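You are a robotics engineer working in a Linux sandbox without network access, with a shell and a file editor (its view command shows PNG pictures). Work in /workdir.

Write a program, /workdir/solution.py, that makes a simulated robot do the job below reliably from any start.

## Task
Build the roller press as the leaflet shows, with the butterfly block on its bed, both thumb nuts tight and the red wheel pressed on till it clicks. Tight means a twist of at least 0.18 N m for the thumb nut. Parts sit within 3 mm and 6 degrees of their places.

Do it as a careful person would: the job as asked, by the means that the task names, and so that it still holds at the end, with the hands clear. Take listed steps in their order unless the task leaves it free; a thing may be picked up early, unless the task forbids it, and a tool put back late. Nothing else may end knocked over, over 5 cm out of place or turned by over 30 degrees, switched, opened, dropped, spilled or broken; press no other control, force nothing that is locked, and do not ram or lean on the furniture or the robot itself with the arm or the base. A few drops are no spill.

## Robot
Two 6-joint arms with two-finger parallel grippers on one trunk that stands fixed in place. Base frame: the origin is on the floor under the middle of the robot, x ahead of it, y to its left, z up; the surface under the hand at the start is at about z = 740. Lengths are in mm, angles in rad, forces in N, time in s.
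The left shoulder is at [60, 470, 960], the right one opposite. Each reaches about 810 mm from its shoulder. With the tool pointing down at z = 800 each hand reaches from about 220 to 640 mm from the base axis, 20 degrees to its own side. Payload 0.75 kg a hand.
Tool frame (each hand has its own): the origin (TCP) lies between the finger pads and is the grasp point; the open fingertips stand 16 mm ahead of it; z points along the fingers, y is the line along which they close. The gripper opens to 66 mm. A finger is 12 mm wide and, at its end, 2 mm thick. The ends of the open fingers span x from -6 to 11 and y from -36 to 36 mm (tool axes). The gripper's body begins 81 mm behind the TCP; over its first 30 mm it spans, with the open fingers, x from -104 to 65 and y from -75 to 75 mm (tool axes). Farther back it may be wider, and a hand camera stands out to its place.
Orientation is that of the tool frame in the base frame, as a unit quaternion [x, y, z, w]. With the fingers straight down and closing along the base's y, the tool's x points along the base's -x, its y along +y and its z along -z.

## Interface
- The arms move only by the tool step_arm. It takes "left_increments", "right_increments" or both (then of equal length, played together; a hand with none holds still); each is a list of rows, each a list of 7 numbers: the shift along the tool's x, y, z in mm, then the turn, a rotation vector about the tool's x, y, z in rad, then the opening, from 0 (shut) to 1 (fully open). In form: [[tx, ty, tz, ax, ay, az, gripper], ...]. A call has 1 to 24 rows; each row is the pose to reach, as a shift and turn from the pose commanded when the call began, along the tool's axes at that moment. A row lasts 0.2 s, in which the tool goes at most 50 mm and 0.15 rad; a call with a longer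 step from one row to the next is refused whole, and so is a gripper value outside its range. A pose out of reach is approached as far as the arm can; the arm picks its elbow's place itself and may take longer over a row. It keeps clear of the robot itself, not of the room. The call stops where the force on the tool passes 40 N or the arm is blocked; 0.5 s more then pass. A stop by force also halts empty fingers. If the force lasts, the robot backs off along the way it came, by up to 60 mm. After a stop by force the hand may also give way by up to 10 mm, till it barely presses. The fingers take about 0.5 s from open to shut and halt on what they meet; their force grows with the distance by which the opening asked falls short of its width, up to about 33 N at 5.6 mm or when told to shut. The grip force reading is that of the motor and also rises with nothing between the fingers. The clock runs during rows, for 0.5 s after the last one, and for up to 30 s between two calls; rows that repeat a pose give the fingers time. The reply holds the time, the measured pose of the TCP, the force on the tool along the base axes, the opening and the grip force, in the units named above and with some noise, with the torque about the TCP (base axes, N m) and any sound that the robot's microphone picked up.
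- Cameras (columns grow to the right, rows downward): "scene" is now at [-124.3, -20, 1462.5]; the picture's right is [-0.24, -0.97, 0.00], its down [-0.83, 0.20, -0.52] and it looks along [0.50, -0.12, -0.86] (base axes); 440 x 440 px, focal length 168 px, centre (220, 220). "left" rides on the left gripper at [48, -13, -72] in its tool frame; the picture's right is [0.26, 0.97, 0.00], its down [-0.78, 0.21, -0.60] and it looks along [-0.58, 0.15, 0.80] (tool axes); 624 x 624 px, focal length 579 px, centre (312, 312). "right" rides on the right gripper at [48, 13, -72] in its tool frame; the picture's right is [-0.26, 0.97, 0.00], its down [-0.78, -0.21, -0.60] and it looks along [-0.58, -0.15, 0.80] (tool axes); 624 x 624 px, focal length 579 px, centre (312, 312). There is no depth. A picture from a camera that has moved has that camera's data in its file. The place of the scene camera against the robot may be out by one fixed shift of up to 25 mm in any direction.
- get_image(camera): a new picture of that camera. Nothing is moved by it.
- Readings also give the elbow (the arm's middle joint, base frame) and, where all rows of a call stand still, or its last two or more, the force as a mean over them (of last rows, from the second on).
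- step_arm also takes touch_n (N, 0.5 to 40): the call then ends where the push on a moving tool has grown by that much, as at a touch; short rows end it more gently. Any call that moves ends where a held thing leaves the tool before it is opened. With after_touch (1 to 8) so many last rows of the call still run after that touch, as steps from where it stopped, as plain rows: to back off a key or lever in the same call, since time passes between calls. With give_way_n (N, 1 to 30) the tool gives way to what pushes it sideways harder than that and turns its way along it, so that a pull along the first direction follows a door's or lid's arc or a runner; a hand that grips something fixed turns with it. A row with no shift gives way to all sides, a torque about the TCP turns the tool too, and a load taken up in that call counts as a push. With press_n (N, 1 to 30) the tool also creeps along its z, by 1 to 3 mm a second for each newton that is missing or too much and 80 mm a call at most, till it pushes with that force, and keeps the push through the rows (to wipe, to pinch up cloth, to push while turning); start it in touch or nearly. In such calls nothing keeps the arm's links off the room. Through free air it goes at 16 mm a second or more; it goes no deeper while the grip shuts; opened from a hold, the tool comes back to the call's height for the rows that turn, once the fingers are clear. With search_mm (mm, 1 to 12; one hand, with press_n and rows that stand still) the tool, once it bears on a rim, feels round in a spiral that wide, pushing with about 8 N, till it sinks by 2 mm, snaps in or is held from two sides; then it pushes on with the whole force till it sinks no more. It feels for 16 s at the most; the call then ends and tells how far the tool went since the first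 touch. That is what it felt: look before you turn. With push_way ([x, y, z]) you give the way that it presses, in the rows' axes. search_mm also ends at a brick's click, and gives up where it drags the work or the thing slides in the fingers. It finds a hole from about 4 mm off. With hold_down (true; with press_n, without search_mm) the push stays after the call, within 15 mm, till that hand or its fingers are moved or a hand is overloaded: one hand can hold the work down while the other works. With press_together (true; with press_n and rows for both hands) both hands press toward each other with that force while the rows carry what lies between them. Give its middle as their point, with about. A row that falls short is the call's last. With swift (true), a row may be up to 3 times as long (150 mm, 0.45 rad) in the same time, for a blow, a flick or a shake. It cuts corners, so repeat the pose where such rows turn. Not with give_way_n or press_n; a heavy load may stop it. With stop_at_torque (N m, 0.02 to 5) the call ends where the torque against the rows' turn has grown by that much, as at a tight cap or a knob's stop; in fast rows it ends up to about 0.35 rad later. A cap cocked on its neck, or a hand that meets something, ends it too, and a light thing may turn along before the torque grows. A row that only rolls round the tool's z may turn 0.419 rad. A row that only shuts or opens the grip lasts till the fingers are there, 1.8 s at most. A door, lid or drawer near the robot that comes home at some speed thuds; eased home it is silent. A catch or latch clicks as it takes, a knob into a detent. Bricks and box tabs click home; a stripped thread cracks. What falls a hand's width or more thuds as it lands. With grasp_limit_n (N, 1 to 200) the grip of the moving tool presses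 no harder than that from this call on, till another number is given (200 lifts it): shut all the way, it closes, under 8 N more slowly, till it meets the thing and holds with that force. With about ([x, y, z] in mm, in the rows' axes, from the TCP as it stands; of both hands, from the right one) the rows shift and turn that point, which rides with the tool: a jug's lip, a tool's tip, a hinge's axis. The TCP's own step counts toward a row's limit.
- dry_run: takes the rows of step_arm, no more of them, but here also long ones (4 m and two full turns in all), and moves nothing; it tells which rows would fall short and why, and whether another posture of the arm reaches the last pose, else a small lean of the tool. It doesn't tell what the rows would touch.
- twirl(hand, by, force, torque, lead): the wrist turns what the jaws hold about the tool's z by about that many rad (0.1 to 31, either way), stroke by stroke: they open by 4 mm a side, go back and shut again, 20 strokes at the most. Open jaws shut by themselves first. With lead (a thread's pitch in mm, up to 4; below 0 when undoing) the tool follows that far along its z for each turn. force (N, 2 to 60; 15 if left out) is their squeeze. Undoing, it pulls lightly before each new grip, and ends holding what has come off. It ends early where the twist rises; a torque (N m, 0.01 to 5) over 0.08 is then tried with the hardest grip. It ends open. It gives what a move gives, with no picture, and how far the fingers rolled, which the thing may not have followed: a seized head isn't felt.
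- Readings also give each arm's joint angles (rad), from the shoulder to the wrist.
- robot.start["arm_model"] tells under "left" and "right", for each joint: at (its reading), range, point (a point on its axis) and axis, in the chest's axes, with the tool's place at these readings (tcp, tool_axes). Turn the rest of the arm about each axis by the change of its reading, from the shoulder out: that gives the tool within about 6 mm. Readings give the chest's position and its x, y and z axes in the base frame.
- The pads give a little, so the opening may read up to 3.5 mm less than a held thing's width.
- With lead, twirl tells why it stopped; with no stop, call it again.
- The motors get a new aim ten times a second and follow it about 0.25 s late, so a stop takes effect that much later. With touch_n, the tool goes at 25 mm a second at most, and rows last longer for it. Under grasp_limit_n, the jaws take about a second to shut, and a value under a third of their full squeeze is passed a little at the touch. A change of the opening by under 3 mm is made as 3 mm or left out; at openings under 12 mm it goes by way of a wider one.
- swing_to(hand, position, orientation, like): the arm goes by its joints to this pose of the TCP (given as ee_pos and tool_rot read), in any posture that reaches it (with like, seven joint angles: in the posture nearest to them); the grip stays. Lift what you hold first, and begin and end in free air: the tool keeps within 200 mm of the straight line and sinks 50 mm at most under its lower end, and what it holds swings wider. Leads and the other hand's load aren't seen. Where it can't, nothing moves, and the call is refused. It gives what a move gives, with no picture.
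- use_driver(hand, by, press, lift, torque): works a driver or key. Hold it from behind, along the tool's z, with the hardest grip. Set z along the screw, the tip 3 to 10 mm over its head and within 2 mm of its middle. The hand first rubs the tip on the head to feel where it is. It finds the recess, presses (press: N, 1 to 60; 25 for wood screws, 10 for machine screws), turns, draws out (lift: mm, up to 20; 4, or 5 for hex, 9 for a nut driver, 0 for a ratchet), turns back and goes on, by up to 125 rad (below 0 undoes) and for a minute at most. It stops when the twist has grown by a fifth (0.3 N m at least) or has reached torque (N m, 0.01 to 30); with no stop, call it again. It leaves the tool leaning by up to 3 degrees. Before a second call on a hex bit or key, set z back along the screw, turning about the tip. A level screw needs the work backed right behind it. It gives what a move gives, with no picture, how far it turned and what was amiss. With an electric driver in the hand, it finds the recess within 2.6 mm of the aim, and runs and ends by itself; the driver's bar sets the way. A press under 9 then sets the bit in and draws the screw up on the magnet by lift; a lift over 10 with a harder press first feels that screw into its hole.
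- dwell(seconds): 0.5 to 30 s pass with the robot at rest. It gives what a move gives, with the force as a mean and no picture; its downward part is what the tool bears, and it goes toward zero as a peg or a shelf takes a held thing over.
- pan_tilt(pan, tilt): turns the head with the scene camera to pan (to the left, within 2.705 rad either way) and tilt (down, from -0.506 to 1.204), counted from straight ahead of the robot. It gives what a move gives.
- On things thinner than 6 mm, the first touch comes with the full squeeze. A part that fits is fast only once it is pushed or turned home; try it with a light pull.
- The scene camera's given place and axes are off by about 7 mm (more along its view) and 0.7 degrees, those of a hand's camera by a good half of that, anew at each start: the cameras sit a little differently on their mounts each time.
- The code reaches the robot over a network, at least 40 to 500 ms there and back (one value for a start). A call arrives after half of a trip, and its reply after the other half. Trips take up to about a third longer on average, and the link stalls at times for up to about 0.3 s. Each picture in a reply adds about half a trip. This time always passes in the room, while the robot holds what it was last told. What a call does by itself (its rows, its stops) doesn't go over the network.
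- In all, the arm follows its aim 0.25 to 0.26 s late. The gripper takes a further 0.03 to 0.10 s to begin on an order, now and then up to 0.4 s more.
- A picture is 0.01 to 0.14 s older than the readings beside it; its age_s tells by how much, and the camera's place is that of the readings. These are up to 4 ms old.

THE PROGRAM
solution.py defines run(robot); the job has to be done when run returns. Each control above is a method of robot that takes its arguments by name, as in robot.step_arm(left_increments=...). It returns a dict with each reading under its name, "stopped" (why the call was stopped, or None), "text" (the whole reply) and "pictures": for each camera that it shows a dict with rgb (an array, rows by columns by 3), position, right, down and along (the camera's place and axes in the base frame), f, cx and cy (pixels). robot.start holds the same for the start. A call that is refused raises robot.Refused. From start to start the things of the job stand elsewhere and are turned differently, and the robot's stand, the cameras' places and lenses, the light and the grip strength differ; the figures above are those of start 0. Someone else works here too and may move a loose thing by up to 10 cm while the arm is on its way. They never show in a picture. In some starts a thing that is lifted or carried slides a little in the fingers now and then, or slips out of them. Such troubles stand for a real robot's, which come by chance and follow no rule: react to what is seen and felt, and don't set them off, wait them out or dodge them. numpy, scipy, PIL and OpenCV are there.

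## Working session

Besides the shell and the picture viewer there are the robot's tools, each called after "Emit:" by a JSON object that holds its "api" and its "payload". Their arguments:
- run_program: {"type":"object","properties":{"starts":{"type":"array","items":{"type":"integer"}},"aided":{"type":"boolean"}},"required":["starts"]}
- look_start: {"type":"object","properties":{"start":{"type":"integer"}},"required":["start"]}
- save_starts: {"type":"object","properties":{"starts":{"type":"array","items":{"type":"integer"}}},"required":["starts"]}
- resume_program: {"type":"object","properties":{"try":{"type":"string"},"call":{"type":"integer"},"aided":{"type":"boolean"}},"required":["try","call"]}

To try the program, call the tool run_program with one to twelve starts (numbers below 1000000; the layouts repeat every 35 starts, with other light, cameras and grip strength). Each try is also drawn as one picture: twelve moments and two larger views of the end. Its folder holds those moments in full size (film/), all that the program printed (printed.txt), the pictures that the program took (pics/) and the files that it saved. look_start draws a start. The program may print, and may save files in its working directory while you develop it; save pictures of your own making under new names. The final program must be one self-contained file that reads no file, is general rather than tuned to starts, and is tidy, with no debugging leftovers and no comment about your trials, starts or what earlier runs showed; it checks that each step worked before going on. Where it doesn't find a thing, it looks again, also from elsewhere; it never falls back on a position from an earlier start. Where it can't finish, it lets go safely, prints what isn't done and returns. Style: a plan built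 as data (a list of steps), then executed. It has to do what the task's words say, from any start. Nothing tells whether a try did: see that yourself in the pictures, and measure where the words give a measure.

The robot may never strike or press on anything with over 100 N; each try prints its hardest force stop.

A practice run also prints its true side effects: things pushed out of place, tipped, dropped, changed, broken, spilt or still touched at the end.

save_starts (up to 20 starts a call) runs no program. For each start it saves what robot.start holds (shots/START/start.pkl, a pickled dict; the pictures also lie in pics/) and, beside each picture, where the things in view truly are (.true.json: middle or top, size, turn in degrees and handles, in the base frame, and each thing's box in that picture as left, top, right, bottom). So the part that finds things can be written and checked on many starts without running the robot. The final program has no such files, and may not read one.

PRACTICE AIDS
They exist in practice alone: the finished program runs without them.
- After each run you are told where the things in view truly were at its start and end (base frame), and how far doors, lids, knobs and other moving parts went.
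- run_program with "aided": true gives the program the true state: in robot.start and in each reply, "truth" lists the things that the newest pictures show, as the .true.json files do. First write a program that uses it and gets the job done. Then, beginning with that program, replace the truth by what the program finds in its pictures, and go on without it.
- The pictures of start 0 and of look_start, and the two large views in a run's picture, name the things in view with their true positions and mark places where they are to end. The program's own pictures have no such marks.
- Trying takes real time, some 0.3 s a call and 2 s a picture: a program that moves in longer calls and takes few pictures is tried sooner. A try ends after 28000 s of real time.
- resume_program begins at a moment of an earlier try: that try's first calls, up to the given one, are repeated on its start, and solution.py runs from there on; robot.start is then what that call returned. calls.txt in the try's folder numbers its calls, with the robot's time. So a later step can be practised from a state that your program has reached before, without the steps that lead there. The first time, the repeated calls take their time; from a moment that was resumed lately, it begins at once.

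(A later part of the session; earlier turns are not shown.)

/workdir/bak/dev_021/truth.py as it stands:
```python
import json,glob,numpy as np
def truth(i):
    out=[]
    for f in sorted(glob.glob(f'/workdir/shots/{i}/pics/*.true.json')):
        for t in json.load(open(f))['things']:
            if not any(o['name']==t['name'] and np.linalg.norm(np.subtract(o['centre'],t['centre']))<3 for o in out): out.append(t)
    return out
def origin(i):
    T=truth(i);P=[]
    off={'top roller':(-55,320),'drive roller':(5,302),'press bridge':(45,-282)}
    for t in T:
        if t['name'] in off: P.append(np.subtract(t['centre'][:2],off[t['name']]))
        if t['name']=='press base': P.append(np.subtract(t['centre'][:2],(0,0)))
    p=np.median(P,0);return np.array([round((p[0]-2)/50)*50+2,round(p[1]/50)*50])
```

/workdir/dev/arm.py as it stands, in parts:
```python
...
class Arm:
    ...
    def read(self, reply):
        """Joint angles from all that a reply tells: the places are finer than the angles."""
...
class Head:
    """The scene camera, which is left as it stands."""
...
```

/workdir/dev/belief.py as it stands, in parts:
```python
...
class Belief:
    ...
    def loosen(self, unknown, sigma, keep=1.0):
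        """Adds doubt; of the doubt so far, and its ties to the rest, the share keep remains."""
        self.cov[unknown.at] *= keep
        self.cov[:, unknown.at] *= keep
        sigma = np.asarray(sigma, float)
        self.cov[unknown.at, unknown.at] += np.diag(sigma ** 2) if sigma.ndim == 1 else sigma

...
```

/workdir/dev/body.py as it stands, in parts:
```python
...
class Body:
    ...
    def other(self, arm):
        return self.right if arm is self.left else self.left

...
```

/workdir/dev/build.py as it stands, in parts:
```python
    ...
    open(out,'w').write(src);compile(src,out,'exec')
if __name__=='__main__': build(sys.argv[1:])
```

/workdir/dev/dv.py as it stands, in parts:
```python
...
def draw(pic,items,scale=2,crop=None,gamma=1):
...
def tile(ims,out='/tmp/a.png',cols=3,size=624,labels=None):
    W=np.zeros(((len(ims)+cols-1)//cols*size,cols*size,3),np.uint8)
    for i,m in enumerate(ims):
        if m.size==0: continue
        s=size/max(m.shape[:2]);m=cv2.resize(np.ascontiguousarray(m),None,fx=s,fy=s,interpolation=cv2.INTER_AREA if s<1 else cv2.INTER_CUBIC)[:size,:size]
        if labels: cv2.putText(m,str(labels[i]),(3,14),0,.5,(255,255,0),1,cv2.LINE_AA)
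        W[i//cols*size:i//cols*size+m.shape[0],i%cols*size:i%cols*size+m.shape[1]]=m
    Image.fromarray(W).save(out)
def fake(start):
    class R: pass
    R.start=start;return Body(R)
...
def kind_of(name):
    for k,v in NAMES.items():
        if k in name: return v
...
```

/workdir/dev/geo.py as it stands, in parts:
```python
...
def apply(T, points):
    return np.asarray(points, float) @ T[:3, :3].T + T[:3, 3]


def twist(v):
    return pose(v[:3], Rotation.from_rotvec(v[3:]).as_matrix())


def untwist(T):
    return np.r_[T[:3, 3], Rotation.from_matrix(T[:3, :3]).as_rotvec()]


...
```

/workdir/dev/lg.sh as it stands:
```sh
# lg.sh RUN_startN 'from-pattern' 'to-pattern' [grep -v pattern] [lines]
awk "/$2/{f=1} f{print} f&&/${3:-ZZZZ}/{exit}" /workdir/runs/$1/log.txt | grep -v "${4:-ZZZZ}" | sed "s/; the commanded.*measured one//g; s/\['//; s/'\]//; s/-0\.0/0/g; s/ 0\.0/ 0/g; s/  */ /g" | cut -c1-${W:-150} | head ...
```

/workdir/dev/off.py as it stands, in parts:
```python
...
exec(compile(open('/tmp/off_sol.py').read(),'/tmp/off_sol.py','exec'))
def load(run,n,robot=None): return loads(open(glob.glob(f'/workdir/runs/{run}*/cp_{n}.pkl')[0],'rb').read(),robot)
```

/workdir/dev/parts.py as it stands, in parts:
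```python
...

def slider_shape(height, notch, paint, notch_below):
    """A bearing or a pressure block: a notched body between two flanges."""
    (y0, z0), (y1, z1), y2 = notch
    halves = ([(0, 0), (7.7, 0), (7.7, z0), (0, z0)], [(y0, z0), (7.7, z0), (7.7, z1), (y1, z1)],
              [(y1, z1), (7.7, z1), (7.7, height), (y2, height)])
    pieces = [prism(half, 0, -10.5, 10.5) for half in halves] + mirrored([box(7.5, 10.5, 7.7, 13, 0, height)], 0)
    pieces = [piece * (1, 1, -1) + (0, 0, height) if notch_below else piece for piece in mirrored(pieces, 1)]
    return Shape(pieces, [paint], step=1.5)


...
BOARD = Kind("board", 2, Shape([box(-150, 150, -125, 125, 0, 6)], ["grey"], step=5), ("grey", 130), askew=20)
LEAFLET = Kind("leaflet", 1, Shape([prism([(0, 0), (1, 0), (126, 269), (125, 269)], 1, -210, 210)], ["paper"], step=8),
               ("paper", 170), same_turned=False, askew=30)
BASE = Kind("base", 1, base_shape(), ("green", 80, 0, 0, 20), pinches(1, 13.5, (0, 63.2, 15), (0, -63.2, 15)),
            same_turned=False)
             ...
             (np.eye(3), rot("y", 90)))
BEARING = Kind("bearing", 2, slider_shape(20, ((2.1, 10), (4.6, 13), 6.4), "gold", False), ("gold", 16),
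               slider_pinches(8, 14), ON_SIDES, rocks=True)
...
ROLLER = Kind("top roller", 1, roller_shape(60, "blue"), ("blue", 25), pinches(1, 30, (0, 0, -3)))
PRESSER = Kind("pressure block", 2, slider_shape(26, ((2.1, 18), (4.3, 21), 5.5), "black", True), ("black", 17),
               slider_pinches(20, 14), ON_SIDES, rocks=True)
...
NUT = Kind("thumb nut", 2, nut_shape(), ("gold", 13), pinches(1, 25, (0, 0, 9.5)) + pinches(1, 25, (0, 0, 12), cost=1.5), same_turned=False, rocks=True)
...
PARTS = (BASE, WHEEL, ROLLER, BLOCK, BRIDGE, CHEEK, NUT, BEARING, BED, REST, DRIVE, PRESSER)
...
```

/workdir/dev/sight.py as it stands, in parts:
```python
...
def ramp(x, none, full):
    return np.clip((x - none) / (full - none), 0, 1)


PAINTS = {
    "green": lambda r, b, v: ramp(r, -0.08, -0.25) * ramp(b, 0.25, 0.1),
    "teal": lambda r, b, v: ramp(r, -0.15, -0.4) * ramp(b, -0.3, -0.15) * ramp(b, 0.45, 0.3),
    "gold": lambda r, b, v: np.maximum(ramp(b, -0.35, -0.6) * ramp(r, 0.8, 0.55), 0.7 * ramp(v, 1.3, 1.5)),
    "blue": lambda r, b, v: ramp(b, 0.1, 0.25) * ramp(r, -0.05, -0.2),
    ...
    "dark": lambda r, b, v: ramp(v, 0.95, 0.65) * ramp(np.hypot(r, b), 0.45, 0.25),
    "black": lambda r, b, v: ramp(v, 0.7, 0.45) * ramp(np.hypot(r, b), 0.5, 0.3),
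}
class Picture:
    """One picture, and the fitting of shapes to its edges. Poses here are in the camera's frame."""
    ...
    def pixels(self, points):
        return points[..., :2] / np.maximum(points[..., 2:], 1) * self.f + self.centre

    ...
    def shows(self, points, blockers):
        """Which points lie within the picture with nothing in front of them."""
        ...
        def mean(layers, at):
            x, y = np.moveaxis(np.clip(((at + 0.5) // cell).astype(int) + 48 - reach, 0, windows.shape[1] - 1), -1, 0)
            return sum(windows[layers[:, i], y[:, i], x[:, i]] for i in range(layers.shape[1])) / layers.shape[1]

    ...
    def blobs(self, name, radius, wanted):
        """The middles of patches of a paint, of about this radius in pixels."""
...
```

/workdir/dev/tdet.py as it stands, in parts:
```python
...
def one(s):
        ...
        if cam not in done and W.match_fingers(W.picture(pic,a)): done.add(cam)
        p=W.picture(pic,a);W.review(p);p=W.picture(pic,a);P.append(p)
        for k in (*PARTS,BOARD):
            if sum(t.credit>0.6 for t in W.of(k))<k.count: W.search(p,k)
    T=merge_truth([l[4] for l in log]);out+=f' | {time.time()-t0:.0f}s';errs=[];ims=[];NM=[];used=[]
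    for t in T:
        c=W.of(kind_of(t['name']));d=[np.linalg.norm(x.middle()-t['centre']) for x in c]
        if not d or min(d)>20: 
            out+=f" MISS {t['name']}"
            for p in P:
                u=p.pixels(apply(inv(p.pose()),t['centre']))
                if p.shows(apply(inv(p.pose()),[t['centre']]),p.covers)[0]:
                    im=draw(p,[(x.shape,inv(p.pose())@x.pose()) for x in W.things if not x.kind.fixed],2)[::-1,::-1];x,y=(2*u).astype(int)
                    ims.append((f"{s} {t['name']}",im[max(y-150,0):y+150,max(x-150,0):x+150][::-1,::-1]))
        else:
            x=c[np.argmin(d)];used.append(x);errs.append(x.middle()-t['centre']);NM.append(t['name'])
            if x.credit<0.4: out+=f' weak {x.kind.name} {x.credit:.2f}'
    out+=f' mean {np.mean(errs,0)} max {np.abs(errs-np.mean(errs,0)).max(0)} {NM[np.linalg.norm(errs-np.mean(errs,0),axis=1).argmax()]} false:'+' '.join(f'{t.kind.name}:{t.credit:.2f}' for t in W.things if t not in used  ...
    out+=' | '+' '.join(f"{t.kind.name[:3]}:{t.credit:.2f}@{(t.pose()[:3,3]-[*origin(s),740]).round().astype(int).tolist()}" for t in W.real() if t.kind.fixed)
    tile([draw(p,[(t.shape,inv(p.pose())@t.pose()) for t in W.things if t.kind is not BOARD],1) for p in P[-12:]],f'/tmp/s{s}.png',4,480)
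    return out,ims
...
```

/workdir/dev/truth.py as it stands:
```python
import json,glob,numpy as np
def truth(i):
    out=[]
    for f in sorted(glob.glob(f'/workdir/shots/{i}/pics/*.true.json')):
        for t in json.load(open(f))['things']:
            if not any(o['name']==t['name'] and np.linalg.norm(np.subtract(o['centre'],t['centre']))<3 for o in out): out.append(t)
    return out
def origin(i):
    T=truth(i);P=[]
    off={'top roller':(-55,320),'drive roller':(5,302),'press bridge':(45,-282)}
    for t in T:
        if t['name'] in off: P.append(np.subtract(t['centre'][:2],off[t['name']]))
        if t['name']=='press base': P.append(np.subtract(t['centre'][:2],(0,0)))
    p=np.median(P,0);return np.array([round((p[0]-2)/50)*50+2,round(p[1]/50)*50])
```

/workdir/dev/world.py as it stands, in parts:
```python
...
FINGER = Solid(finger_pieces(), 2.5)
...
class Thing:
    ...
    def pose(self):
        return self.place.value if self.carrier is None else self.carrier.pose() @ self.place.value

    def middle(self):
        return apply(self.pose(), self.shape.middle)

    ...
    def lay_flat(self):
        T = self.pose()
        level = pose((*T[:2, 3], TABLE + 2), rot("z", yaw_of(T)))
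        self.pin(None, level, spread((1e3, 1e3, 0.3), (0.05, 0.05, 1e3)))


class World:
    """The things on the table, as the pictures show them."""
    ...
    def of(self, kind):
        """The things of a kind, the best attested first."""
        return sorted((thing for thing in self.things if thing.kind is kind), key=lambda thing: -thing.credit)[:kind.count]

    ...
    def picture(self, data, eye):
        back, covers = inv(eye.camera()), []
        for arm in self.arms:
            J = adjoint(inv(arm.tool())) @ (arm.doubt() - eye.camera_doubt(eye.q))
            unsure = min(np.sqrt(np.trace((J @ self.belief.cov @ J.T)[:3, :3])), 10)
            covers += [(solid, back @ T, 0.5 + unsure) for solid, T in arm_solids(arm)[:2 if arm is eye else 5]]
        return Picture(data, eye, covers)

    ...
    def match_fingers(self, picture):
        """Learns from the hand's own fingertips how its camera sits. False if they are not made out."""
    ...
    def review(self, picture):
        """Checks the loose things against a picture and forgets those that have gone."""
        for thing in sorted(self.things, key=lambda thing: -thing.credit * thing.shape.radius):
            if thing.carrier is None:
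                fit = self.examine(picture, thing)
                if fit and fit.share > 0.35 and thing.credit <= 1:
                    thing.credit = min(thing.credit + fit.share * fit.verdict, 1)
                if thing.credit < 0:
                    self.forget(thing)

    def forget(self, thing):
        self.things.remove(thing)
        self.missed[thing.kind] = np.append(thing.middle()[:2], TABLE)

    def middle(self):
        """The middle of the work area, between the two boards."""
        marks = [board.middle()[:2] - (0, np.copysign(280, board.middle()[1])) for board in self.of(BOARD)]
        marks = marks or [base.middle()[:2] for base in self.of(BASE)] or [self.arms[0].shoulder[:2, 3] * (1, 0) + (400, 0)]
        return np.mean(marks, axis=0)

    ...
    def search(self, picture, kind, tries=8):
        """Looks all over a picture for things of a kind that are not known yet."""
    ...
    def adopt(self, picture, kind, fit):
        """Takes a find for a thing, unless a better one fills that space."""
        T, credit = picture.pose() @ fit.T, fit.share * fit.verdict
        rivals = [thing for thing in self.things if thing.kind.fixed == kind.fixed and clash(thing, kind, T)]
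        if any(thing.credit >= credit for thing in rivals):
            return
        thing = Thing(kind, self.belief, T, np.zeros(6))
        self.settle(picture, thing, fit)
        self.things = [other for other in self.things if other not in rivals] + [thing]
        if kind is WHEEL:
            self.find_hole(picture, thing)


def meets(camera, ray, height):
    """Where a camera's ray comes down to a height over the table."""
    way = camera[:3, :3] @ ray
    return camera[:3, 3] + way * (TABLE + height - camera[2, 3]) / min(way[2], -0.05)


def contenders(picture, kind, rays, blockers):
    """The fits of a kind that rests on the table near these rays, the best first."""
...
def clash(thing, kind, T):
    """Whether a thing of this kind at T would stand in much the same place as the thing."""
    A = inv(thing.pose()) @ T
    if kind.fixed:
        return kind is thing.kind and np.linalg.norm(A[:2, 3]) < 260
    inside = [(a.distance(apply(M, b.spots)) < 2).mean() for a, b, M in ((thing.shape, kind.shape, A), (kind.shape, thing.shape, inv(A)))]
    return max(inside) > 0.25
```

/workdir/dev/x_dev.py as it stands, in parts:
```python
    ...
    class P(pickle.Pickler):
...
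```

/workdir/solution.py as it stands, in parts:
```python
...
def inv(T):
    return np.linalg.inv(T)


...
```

View /tmp/b.png

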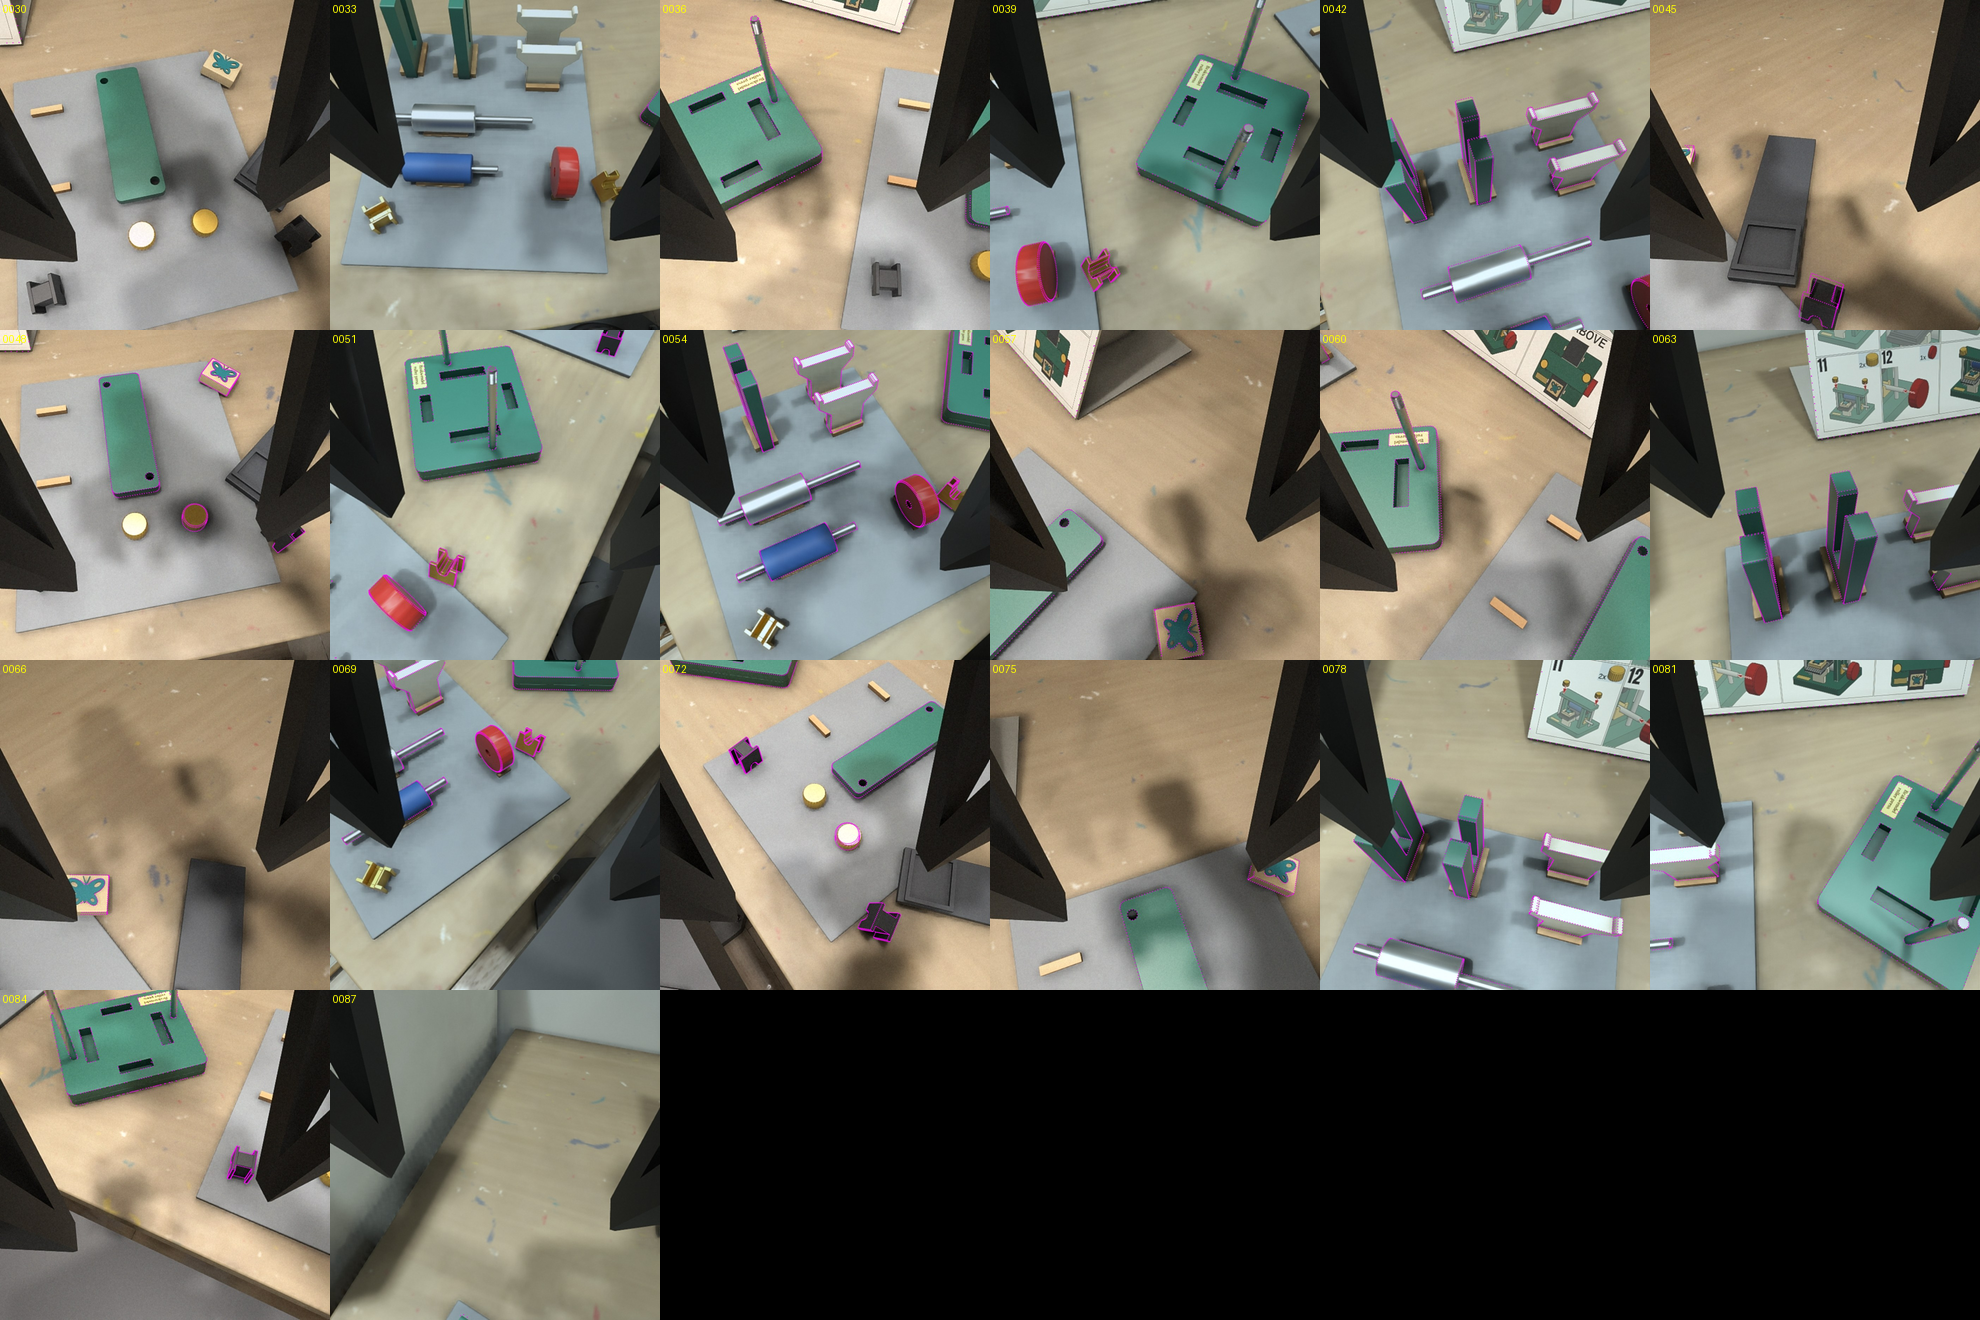

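```bash
cd /workdir/dev; ls ../runs/026_start3/pics | sed -n '1,16p' | tr '\n' ' '; echo; cat ../runs/026_start3/pics/$(ls ../runs/026_start3/pics | grep json | sed -n 8p); echo; head -12 ../runs/026_start3/calls.txt | cut -c1-150; cat dv.py; head -3 ../runs/026_start3/motors.txt | cut -c1-200; ls ../runs/026_start3 | grep -v '^o0' | tr '\n' ' '; ls ../shots/3 ../shots/3/pics
```

```text
000_left.json 000_left.png 000_right.json 000_right.png 000_scene.json 000_scene.png 004_left.json 004_left.png 008_right.json 008_right.png 009_scene.json 009_scene.png 013_left.json 013_left.png 017_left.json 017_left.png 
{"position": [326.4, 125.3, 1043.0], "right": [0.9154, 0.399, 0.0538], "down": [0.2803, -0.7277, 0.6261], "along": [0.289, -0.5581, -0.7779], "f": 578.9, "cx": 312.0, "cy": 312.0, "age_s": 0.035}
1 0.9 s swing_to
2 5.4 s step_arm
3 5.8 s get_image
4 7.4 s swing_to
5 10.5 s step_arm
6 10.9 s get_image
7 11.9 s get_image
8 18.2 s step_arm
9 19.6 s step_arm
10 20.0 s get_image
11 23.5 s step_arm
12 24.9 s step_arm
import os;os.environ["OPENBLAS_NUM_THREADS"]="1"
import sys,pickle,glob,time,json
sys.path.insert(0,'/workdir/dev')
from world import *
from body import *
from PIL import Image
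cv2.setNumThreads(1)
np.set_printoptions(precision=2,suppress=True,linewidth=190)
def draw(pic,items,scale=2,crop=None,gamma=1):
    im=cv2.resize((255*(pic.rgb/255.)**gamma).astype(np.uint8),None,fx=scale,fy=scale,interpolation=cv2.INTER_CUBIC)
    for sh,T in items:
        u=pic.edge_lines(sh,T,[(s,t,.15) for s,t in items if t is not T],2000)[0]
        for p in (u+.5)*scale-.5: cv2.circle(im,tuple((p*16).astype(int)),7*scale,(255,0,255),-1,cv2.LINE_AA,4)
    if crop is not None:
        sh,T=items[0];u=pic.pixels(apply(T,sh.corners));a=np.maximum(u.min(0)-crop,0)*scale;b=(u.max(0)+crop)*scale
        im=im[int(a[1]):int(b[1]),int(a[0]):int(b[0])]
    return im if pic.eye.name=='scene' else im[::-1,::-1]
def tile(ims,out='/tmp/a.png',cols=3,size=624,labels=None):
    W=np.zeros(((len(ims)+cols-1)//cols*size,cols*size,3),np.uint8)
    for i,m in enumerate(ims):
        if m.size==0: continue
        s=size/max(m.shape[:2]);m=cv2.resize(np.ascontiguousarray(m),None,fx=s,fy=s,interpolation=cv2.INTER_AREA if s<1 else cv2.INTER_CUBIC)[:size,:size]
        if labels: cv2.putText(m,str(labels[i]),(3,14),0,.5,(255,255,0),1,cv2.LINE_AA)
        W[i//cols*size:i//cols*size+m.shape[0],i%cols*size:i%cols*size+m.shape[1]]=m
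    Image.fromarray(W).save(out)
def fake(start):
    class R: pass
    R.start=start;return Body(R)
NAMES={'press base':BASE,'slotted cheek':CHEEK,'brass bearing':BEARING,'drive roller':DRIVE,'bed rest':REST,'press bed':BED,'butterfly printing block':BLOCK,'top roller':ROLLER,'pressure block':PRESSER,'press bridge':BRIDGE,'thumb nut':NUT,'wheel':WHEEL}
def kind_of(name):
    for k,v in NAMES.items():
        if k in name: return v
def merge_truth(lists):
    out=[]
    for L in lists:
        for t in L or []:
            if kind_of(t['name']) and not any(o['name']==t['name'] and np.linalg.norm(np.subtract(o['centre'],t['centre']))<3 for o in out): out.append(t)
    return out
2 1 -0.20282914721918296 -0.40206420193746994 2.1048884480709606 0.0021504001321653848 1.4350050096116145 -0.201 -0.1985726449959952 -0.41664626980225655 2.1042233008390543 0.002803360118933954 1.4320
5 0 0.20238225329631854 -0.4010524141113875 2.106711323899087 0.00180366223263054 1.4347410571855774 0.199 0.1985726449959952 -0.41664626980225655 2.1042233008390543 0.0028586557308503523 1.4320072732
8 1 -0.8412057550489336 0.47100282112295044 1.1903829575316465 -0.03794552877032963 1.4208824461899516 0.829 -0.8449570865401212 0.467513804239679 1.1719654645017912 -0.042033224562999086 1.4233076312
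calls.txt cp_116.pkl cp_147.pkl cp_181.pkl cp_219.pkl cp_256.pkl cp_293.pkl cp_327.pkl cp_362.pkl cp_397.pkl film film.png log.txt motors.txt pics printed.txt solution.py truth.txt ../shots/3:
pics
start.pkl

../shots/3/pics:
000_left.json
000_left.png
000_left.true.json
000_right.json
000_right.png
000_right.true.json
000_scene.json
000_scene.png
000_scene.true.json
```

```bash
cd /workdir/dev; cat > rep.py <<'E'
"""Replays the survey pictures of a run offline."""
from dv import *
from truth import truth as truth0
from multiprocessing import Pool
def pictures(run,upto):
    d=glob.glob(f'/workdir/runs/{run}')[0]
    calls=[int(l.split()[0]) for l in open(d+'/calls.txt') if 'get_image' in l]
    files=sorted(f for f in glob.glob(d+'/pics/*.png') if '/000_' not in f)
    M=np.loadtxt(d+'/motors.txt')
    for n,f in zip(calls,files):
        if n>upto: break
        data=json.load(open(f[:-3]+'json'));data['rgb']=np.array(Image.open(f).convert('RGB'))
        rows={a:M[(M[:,0]<n)&(M[:,1]==(a=='left'))] for a in ('left','right')}
        yield n,f[:-4].split('_')[-1],data,{a:(r[-1,2:8],r[-1,-1]) for a,r in rows.items() if len(r)}
def setq(B,st):
    for a in B.arms:
        if a.name in st:
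            q,a.width=st[a.name]
            if np.abs(q-a.q).max()>1e-9:
                keep=np.exp(-0.05-np.linalg.norm(q-a.q)/0.6);B.belief.loosen(a.slack,a.SLACK*np.sqrt(1-keep**2),keep);a.slack.value=twist(untwist(a.slack.value)*keep);a.q=q
def truth(run,s):
    T=[t for t in truth0(s%35) if kind_of(t['name'])]
    for l in open(f'/workdir/runs/{run}/truth.txt').readlines()[:3]:
        for nm,c,y,ti in eval(l.split(' ',1)[1]):
            if kind_of(nm) and kind_of(nm) is not BASE and not any(o['name']==nm and np.linalg.norm(np.subtract(o['centre'],c))<3 for o in T): T.append(dict(name=nm,centre=c))
    return T
def replay(run,s,upto=87,hook=None):
    start=pickle.load(open(f'/workdir/shots/{s}/start.pkl','rb'))
    B=fake(start);W=World(B.belief,B.arms);H=Head(B.belief,start);P=[];fin=None
    for i,(n,cam,data,st) in enumerate(pictures(run,upto)):
        setq(B,st);eye=H if cam=='scene' else getattr(B,cam);p=W.picture(data,eye);p.n=n
        if i<2: W.match_fingers(p);continue
        kinds=(LEAFLET,BASE,BOARD) if cam=='scene' else (BOARD,) if i<9 else (*PARTS,BOARD)
        W.review(p)
        for k in kinds:
            if sum(t.credit>0.6 for t in W.of(k))<k.count: W.search(p,k)
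        if cam=='scene':
            for t in W.of(BASE): t.lay_flat()
        P.append(p)
        if fin is None and all(sum(t.credit>0.4 for t in W.of(k))==k.count for k in (*PARTS,BOARD)): fin=i-8
        if hook: hook(W,p)
    return W,P,fin
def one(s):
    run=f'026_start{s}';t0=time.time();W,P,fin=replay(run,s);T=truth(run,s);out=f'{s} {time.time()-t0:.0f}s all at view {fin}:';used=[]
    for t in T:
        c=W.of(kind_of(t['name']));d=[np.linalg.norm(x.middle()-t['centre']) for x in c]
        if not d or min(d)>20: out+=f" MISS {t['name']}"
        else:
            x=c[np.argmin(d)];used.append(x)
            if x.credit<0.5: out+=f' weak {x.kind.name} {x.credit:.2f}'
    out+=' | other: '+' '.join(f'{t.kind.name}:{t.credit:.2f}' for t in W.things if t not in used and not t.kind.fixed and t.credit>0.15)
    pickle.dump(([(t.kind.name,t.pose(),t.credit) for t in W.things],[(p.n,p.pose(),p.eye.name) for p in P],T),open(f'/tmp/rep{s}.pkl','wb'))
    return out
if __name__=='__main__':
    with Pool(2) as P:
        for o in P.imap(one,[int(a) for a in sys.argv[1:]] or range(12)): print(o,flush=True)
E
time python3 rep.py
```

```text
0 40s all at view None: weak bearing 0.50 MISS brass bearing MISS thumb nut | other: bridge:0.77 bed:0.30 thumb nut:0.75
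1 48s all at view 18: weak bed rest 0.49 | other: wheel:1.00 bed:0.49
2 35s all at view 12: MISS press base weak butterfly block 0.46 | other: base:0.90 wheel:1.00 bed:0.50
3 41s all at view None: MISS brass bearing weak thumb nut 0.39 MISS thumb nut | other: wheel:1.00
4 43s all at view None: weak thumb nut 0.08 | other: 
5 30s all at view 13: | other: bed:0.46 bed:0.21
6 48s all at view None: MISS brass bearing | other: bed:0.29 wheel:1.00 bridge:0.83
7 37s all at view 12: | other: wheel:0.96 cheek:0.17
8 44s all at view None: weak pressure block 0.49 weak bearing 0.46 weak thumb nut 0.30 | other: bed:0.85
9 54s all at view None: weak bearing 0.36 | other: bed rest:0.19
10 42s all at view None: weak pressure block 0.25 weak pressure block 0.40 weak thumb nut 0.42 | other: butterfly block:0.16 thumb nut:0.29 bed:0.52
11 43s all at view None: weak bearing 0.28 weak bearing 0.41 weak thumb nut 0.36 MISS thumb nut | other: wheel:1.00 bed:0.73
real	4m22.488s
user	8m16.414s
sys	0m3.554s
```

```bash
cd /workdir/dev; cat > /tmp/t.py <<'E'
from rep import *
def collect(s):
    run=f'026_start{s}';things,views,T=pickle.load(open(f'/tmp/rep{s}.pkl','rb'));V={n:C for n,C,_ in views};out=[]
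    pts=[(kind_of(t['name']),np.array(t['centre'])) for t in T if kind_of(t['name']) in (NUT,BEARING,PRESSER)]
    for nm,P,c in things:
        for k in (NUT,BEARING,PRESSER):
            m=apply(P,k.shape.middle)
            if nm==k.name and c>0.3 and not any(kk is k and np.linalg.norm(p-m)<20 for kk,p in pts): pts.append((k,m))
    start=pickle.load(open(f'/workdir/shots/{s}/start.pkl','rb'));B=fake(start);W=World(B.belief,B.arms)
    for n,cam,data,st in pictures(run,87):
        if n<30: continue
        setq(B,st);p=W.picture(data,getattr(B,cam));C=V[n]
        for k,c in pts:
            x=apply(inv(C),c);u=p.pixels(x)
            if p.shows(x[None],[(a,b,12) for a,b,_ in p.covers])[0] and (u>35).all() and (u<590).all() and x[2]<450:
                out.append((s,n,k.name,c,C,data,[(t,g) for _,t,g in p.covers]))
    return out
with Pool(2) as P: A=sum(P.map(collect,range(12)),[])
pickle.dump(A,open('/tmp/small.pkl','wb'));print(len(A),[sum(a[2]==k for a in A) for k in ('thumb nut','bearing','pressure block')])
E
python3 - < /tmp/t.py
cat > small.py <<'E'
from rep import *
A=pickle.load(open('/tmp/small.pkl','rb'))
class Eye:
    q=None;name='x'
    def __init__(s,C): s.C=C
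    def camera(s,q=None): return s.C
def ev(a):
    s,n,name,c,C,data,cov=a;k=[k for k in PARTS if k.name==name][0]
    p=Picture(data,Eye(C),[(FINGER,t,g) for t,g in cov[:0]]);x=apply(inv(C),c)
    f=contenders(p,k,[x/x[2]],[]);f=f[0] if f else None
    reach=np.linalg.norm(meets(C,np.array([0,0,1]),k.height)-C[:3,3])
    rays=list(itertools.islice(p.blobs(k.paint,k.girth*p.f/reach,lambda r:True),8));u=p.pixels(x)
    rank=[i for i,r in enumerate(rays) if np.linalg.norm(p.pixels(r*100)-u)<k.girth*p.f/x[2]*1.2]
    im=draw(p,[(k.shape,f.T)] if f else [],2)[::-1,::-1];X,Y=(2*u).astype(int);im=im[max(Y-70,0):Y+70,max(X-70,0):X+70][::-1,::-1]
    return (f.edges if f else 0,f.paint if f else 0,f.quality if f else 0,rank[0] if rank else 9,np.linalg.norm(apply(C@f.T,k.shape.middle)-c) if f else 99),im
if __name__=='__main__':
    name=sys.argv[1];B=[a for a in A if name in a[2]]
    with Pool(2) as P: R=P.map(ev,B)
    S=np.array([r[0] for r in R]);print(len(S),'quality pct',np.percentile(S[:,2],[10,25,50,75]),'edges',np.percentile(S[:,0],[10,25,50,75]),'paint',np.percentile(S[:,1],[10,25,50,75]),'unranked',(S[:,3]>7).mean(),'q>.5',(S[:,2]>.5).mean())
    o=np.argsort(S[:,2]-.3*(S[:,3]>7))[:int(sys.argv[2]) if len(sys.argv)>2 else 40]
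    tile([R[i][1] for i in o],cols=10,size=190,labels=[f'{B[i][0]}/{B[i][1]} e{S[i,0]*100:.0f} p{S[i,1]*100:.0f} r{S[i,3]:.0f}' for i in o])
E
python3 small.py nut 40
```

```text
152 [52, 51, 49]
52 quality pct [0.   0.43 0.67 0.72] edges [0.   0.66 0.7  0.75] paint [0.   0.47 0.87 0.95] unranked 0.019230769230769232 q>.5 0.6923076923076923
```

View /tmp/a.png

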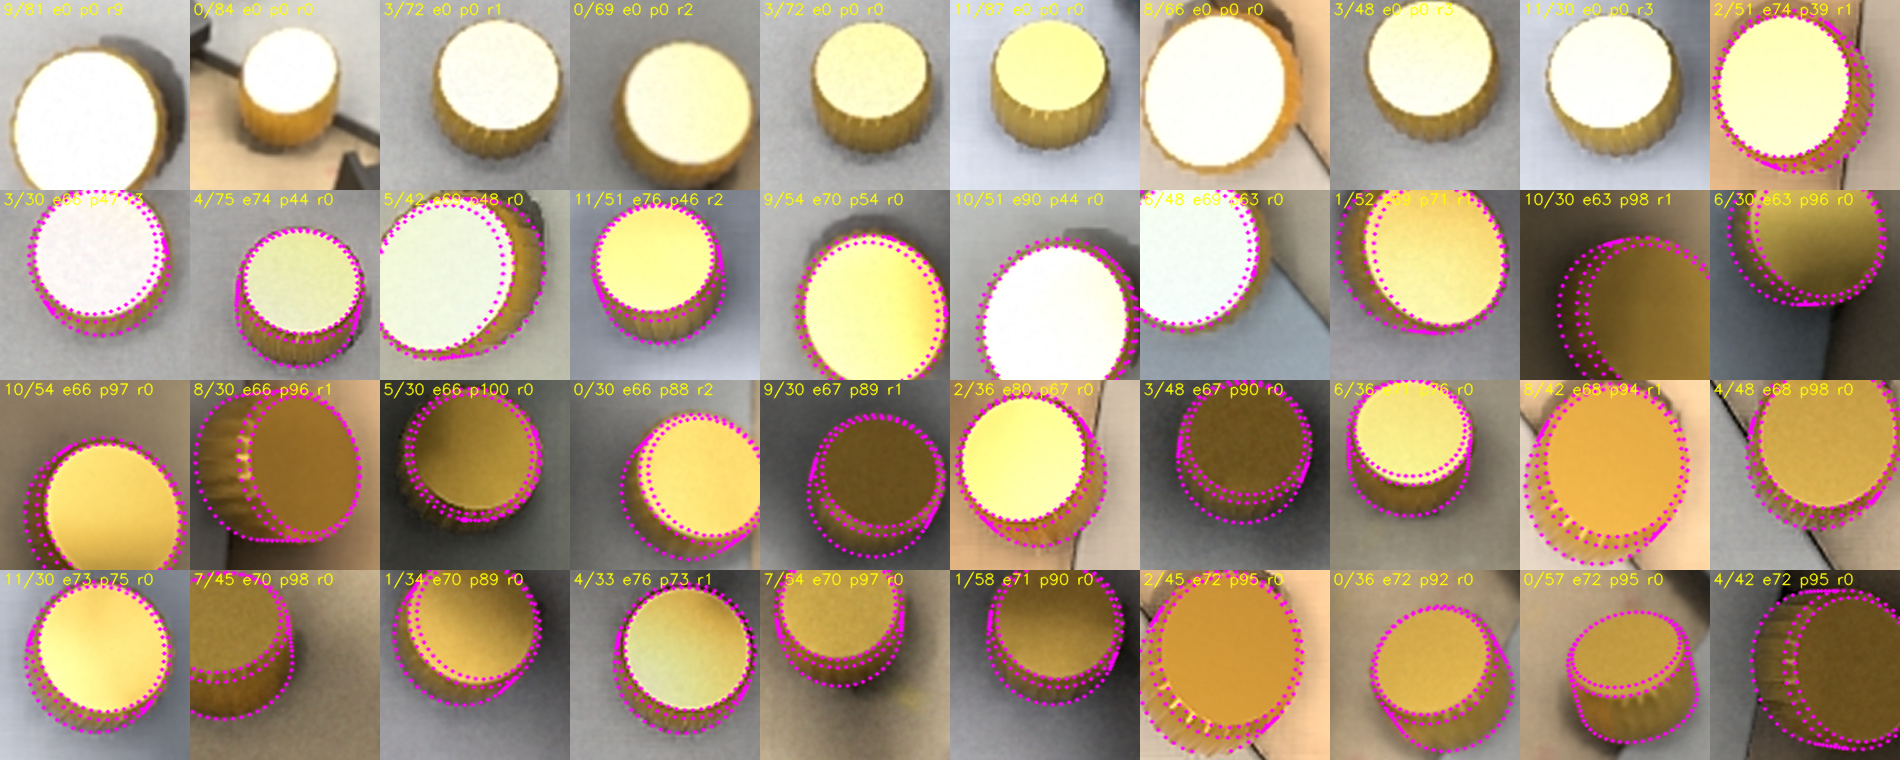

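```bash
cd /workdir/dev; python3 - <<'E'
s=open('sight.py').read()
s=s.replace('''"gold": lambda r, b, v: np.maximum(ramp(b, -0.35, -0.6) * ramp(r, 0.8, 0.55), 0.7 * ramp(v, 1.3, 1.5)),''','''"gold": lambda r, b, v: np.maximum(ramp(b, -0.35, -0.6) * ramp(r, 0.8, 0.55), 0.85 * glare(v)),''')
s=s.replace('''PAINTS = {''','''def glare(v):
    return np.maximum(ramp(v, 1.3, 1.5), ramp(v, 1.03, 1.15) * ramp(v / v.max(), 0.8, 0.9))


PAINTS = {''')
open('sight.py','w').write(s)
E
python3 small.py nut 10; python3 small.py pressure 20; cp /tmp/a.png /tmp/b.png;  python3 small.py bearing 30; python3 -c "
from PIL import Image
a=Image.open('/tmp/a.png');b=Image.open('/tmp/b.png');W=Image.new('RGB',(a.width,a.height+b.height));W.paste(a,(0,0));W.paste(b,(0,a.height));W.save('/tmp/a.png')"
```

```text
52 quality pct [0.66 0.68 0.71 0.74] edges [0.66 0.69 0.72 0.75] paint [0.76 0.79 0.88 0.95] unranked 0.038461538461538464 q>.5 1.0
49 quality pct [0.   0.55 0.76 0.81] edges [0.   0.73 0.8  0.83] paint [0.   0.58 0.8  0.92] unranked 0.40816326530612246 q>.5 0.7959183673469388
51 quality pct [0.55 0.6  0.7  0.76] edges [0.59 0.7  0.74 0.79] paint [0.63 0.68 0.77 0.87] unranked 0.0 q>.5 0.9215686274509803
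```

View /tmp/a.png

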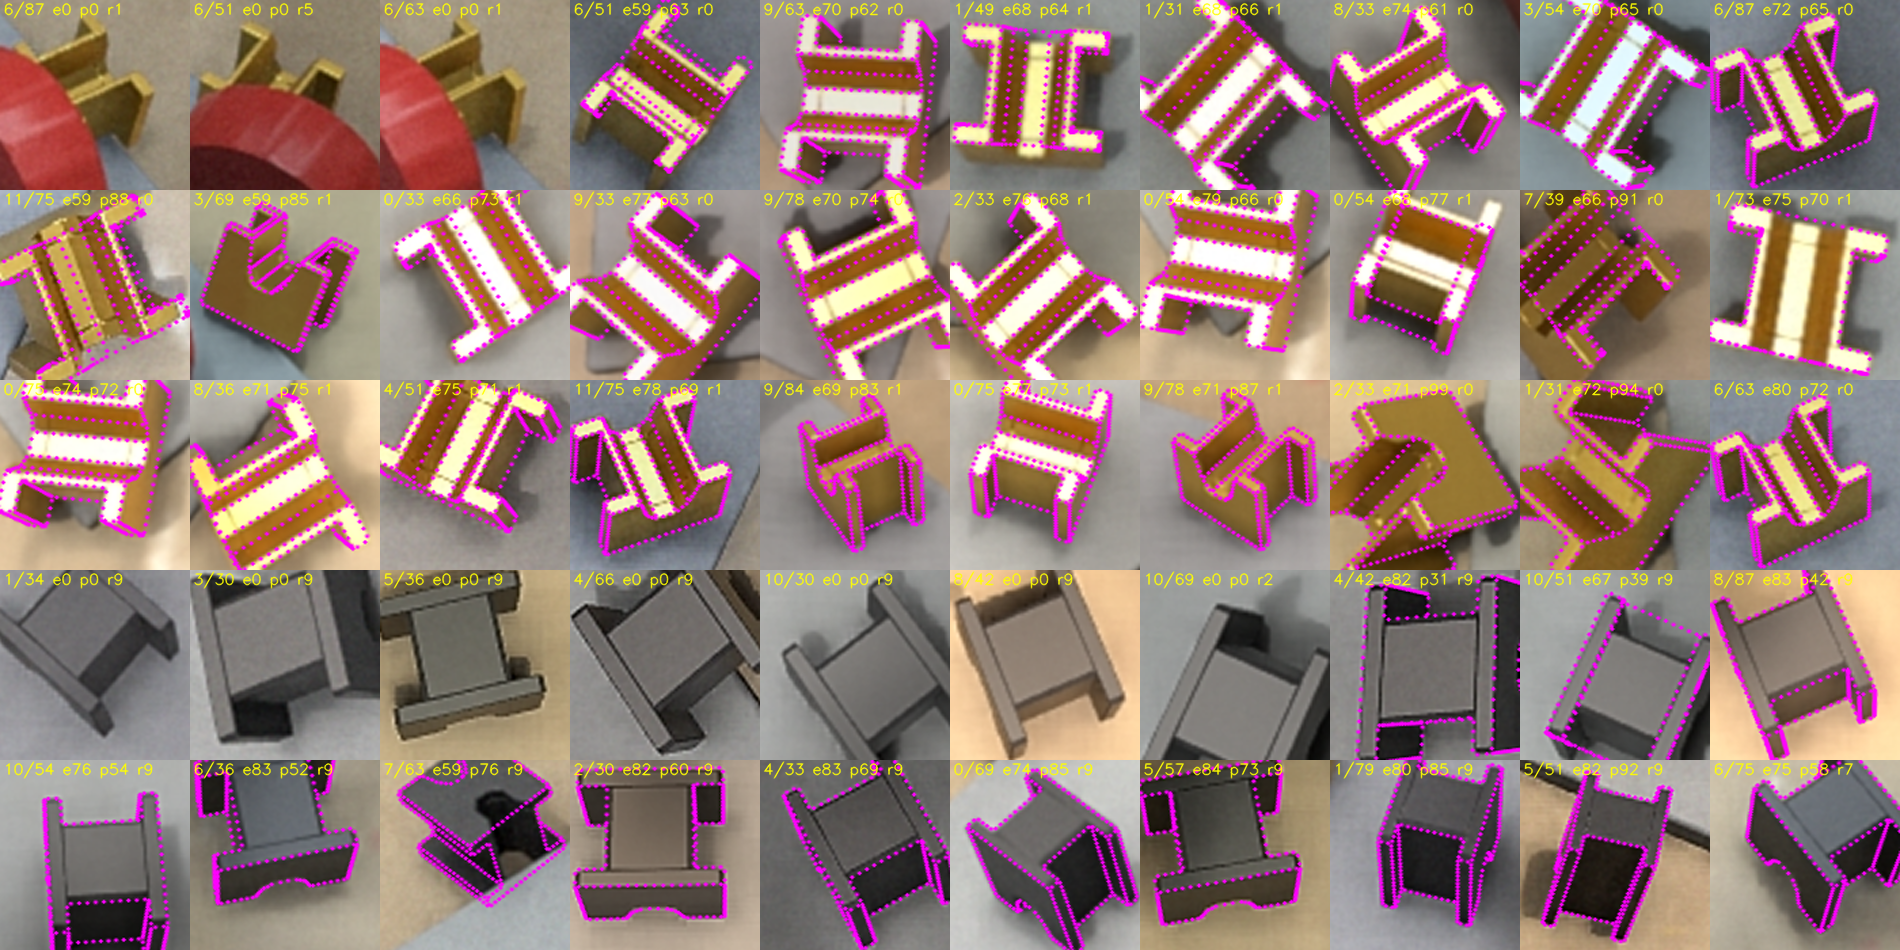

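```bash
cd /workdir/dev; python3 - <<'E'
s=open('sight.py').read()
s=s.replace('''"black": lambda r, b, v: ramp(v, 0.7, 0.45) * ramp(np.hypot(r, b), 0.5, 0.3),''','''"black": lambda r, b, v: (0.3 * ramp(v, 0.7, 0.45) + 0.7 * ramp(v, 0.95, 0.78)) * ramp(np.hypot(r, b), 0.5, 0.3),''')
open('sight.py','w').write(s)
s=open('parts.py').read()
s=s.replace('''def slider_shape(height, notch, paint, notch_below):
    """A bearing or a pressure block: a notched body between two flanges."""
    (y0, z0), (y1, z1), y2 = notch
''','''def slider_shape(height, paint, notch_below):
    """A bearing or a pressure block: a notched body between two flanges."""
    (y0, z0), (y1, z1), y2 = (2.1, height - 10), (4.6, height - 7), 6.4
''')
s=s.replace('''slider_shape(20, ((2.1, 10), (4.6, 13), 6.4), "gold", False)''','''slider_shape(20, "gold", False)''').replace('''slider_shape(26, ((2.1, 18), (4.3, 21), 5.5), "black", True)''','''slider_shape(26, "black", True)''')
open('parts.py','w').write(s)
s=open('world.py').read()
s=s.replace('''                if thing.credit < 0:
                    self.forget(thing)
''','''                if thing.credit < 0:
                    self.forget(thing)
                elif any(other.credit >= thing.credit for other in self.rivals(thing.kind, thing.pose()) if other is not thing):
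                    self.things.remove(thing)

    def rivals(self, kind, T):
        return [thing for thing in self.things if thing.kind.fixed == kind.fixed and clash(thing, kind, T)]
''')
s=s.replace('''        rivals = [thing for thing in self.things if thing.kind.fixed == kind.fixed and clash(thing, kind, T)]
        if any(thing''','''        rivals = self.rivals(kind, T)
        if any(thing''')
open('world.py','w').write(s)
E
python3 small.py pressure 20; (python3 rep.py > /tmp/rep.out 2>&1 &) ; W=140 sh lg.sh 026_start0 'STEP 6' 'STEP 8' 'ZZZ' 34;  W=140 sh lg.sh 026_start8 'STEP 6' 'STEP 7' 'ZZZ' 24
```

```text
49 quality pct [0.71 0.74 0.79 0.82] edges [0.72 0.75 0.8  0.83] paint [0.76 0.86 0.94 0.97] unranked 0.10204081632653061 q>.5 1.0
[165 316] STEP 6 bed rest
[165 316] take left bed rest lean -30 w 40 631.6 104.3 745.5 -1.2 0.6 89.1
[169 324] exam bed rest e59 p96 s99 u15 630.8 104.6 745.6 0.5 -0.5 -90.8
[171 327] see l bed r e59 p89 s66 u1 630.8 104.3 746.7 -0.2 -0.7 -93.6
[174 332] took 39.4 0.7 0 0.6 0 -0.1 0
[176 334] SLID 0.52->0.76
[176 334] see l bed r e76 p96 s55 u8 630.0 106.8 769.3 -22.3 2.7 -91.5
[176 334] TROUBLE the bed rest has slid in the fingers
[178 337] STEP 6 bed rest
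[178 337] TROUBLE no way to grip the bed rest
[178 337] GIVE UP
[180 340] TROUBLE no spot for the bed rest
[182 344] TROUBLE no spot for the bed rest
[182 344] STEP 7 bed
[182 344] take right bed lean 10 w 56 578.4 -267.2 749.9 -4.0 9.2 66.2
[184 349] exam bed e7 p51 s28 u1 578.4 -267.2 749.9 -4.0 9.2 66.2
[184 349] FORGET bed 578.4 -266.1 755.8
[184 349] TROUBLE the bed is not where it was
[186 352] STEP 7 bed
[186 352] take right bed lean 0 w 56 578.4 -267.2 749.6 -4.1 8.8 66.2
[188 354] exam bed e5 p39 s29 u1 578.4 -267.2 749.6 -4.1 8.8 66.2
[188 354] FORGET bed 578.4 -266.2 755.6
[188 354] TROUBLE the bed is not where it was
[188 354] GIVE UP
[190 357] TROUBLE no spot for the bed rest
[192 360] TROUBLE no spot for the bed rest
[192 360] STEP 9 top roller
[198 372] take left top roller lean 0 w 30 449.9 216.5 761.0 0 0.7 89.4
[203 383] exam top roller e56 p100 s23 u4 449.9 216.4 760.9 0 0.6 89.4
[205 386] see l top r e51 p98 s29 u5 449.9 216.5 761.0 0 0.6 89.4
[208 390] took 28.9 -0.4 0 0.1 0 -0.1 0
[210 392] see l top r e66 p98 s55 u0 450.0 217.5 781.3 -45.3 1.2 89.9
[215 405] see l top r e72 p99 s56 u0 off -0.3 0.8 40.4 -0.3 -0.1 -0.1
[218 410] see r base e81 p96 s79 u2 | top r e70 p88 s60 u23 off -1.4 0.9 38.9 -0.4 -0.1 -0.7
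[173 356] STEP 6 bed rest
[173 356] take left bed rest lean 30 w 40 677.7 193.3 744.8 -2.6 1.1 93.5
[179 373] exam bed rest e59 p100 s97 u1 675.0 195.1 746.9 -0.3 -1.0 94.8
[181 375] see l bed r e56 p100 s96 u3 675.4 194.7 746.6 6.7 -1.0 94.8
[181 375] TROUBLE a pose is out of reach
[182 377] release [] F 1.3 -1.3 0.2 w 50.0
[187 384] STEP 6 bed rest
[187 384] take left bed rest lean 40 w 40 675.4 194.7 746.6 6.7 -1.0 94.8
[190 387] exam bed rest e57 p100 s78 u2 676.4 194.0 747.9 -11.6 -0.4 -85.6
[192 390] see l bed r e18 p100 s94 u9 676.4 194.0 747.9 -11.6 -0.4 -85.6
[195 395] took 39.0 0.2 0 -0.8 0 0 0
[197 397] SLID 0.23->0.68
[197 397] see l bed r e68 p100 s56 u0 673.6 196.0 770.5 -25.5 -0.2 -85.0
[197 397] TROUBLE the bed rest has slid in the fingers
[197 397] GIVE UP
[199 400] TROUBLE no spot for the bed rest
[201 402] TROUBLE no spot for the bed rest
[201 402] STEP 7 bed
```

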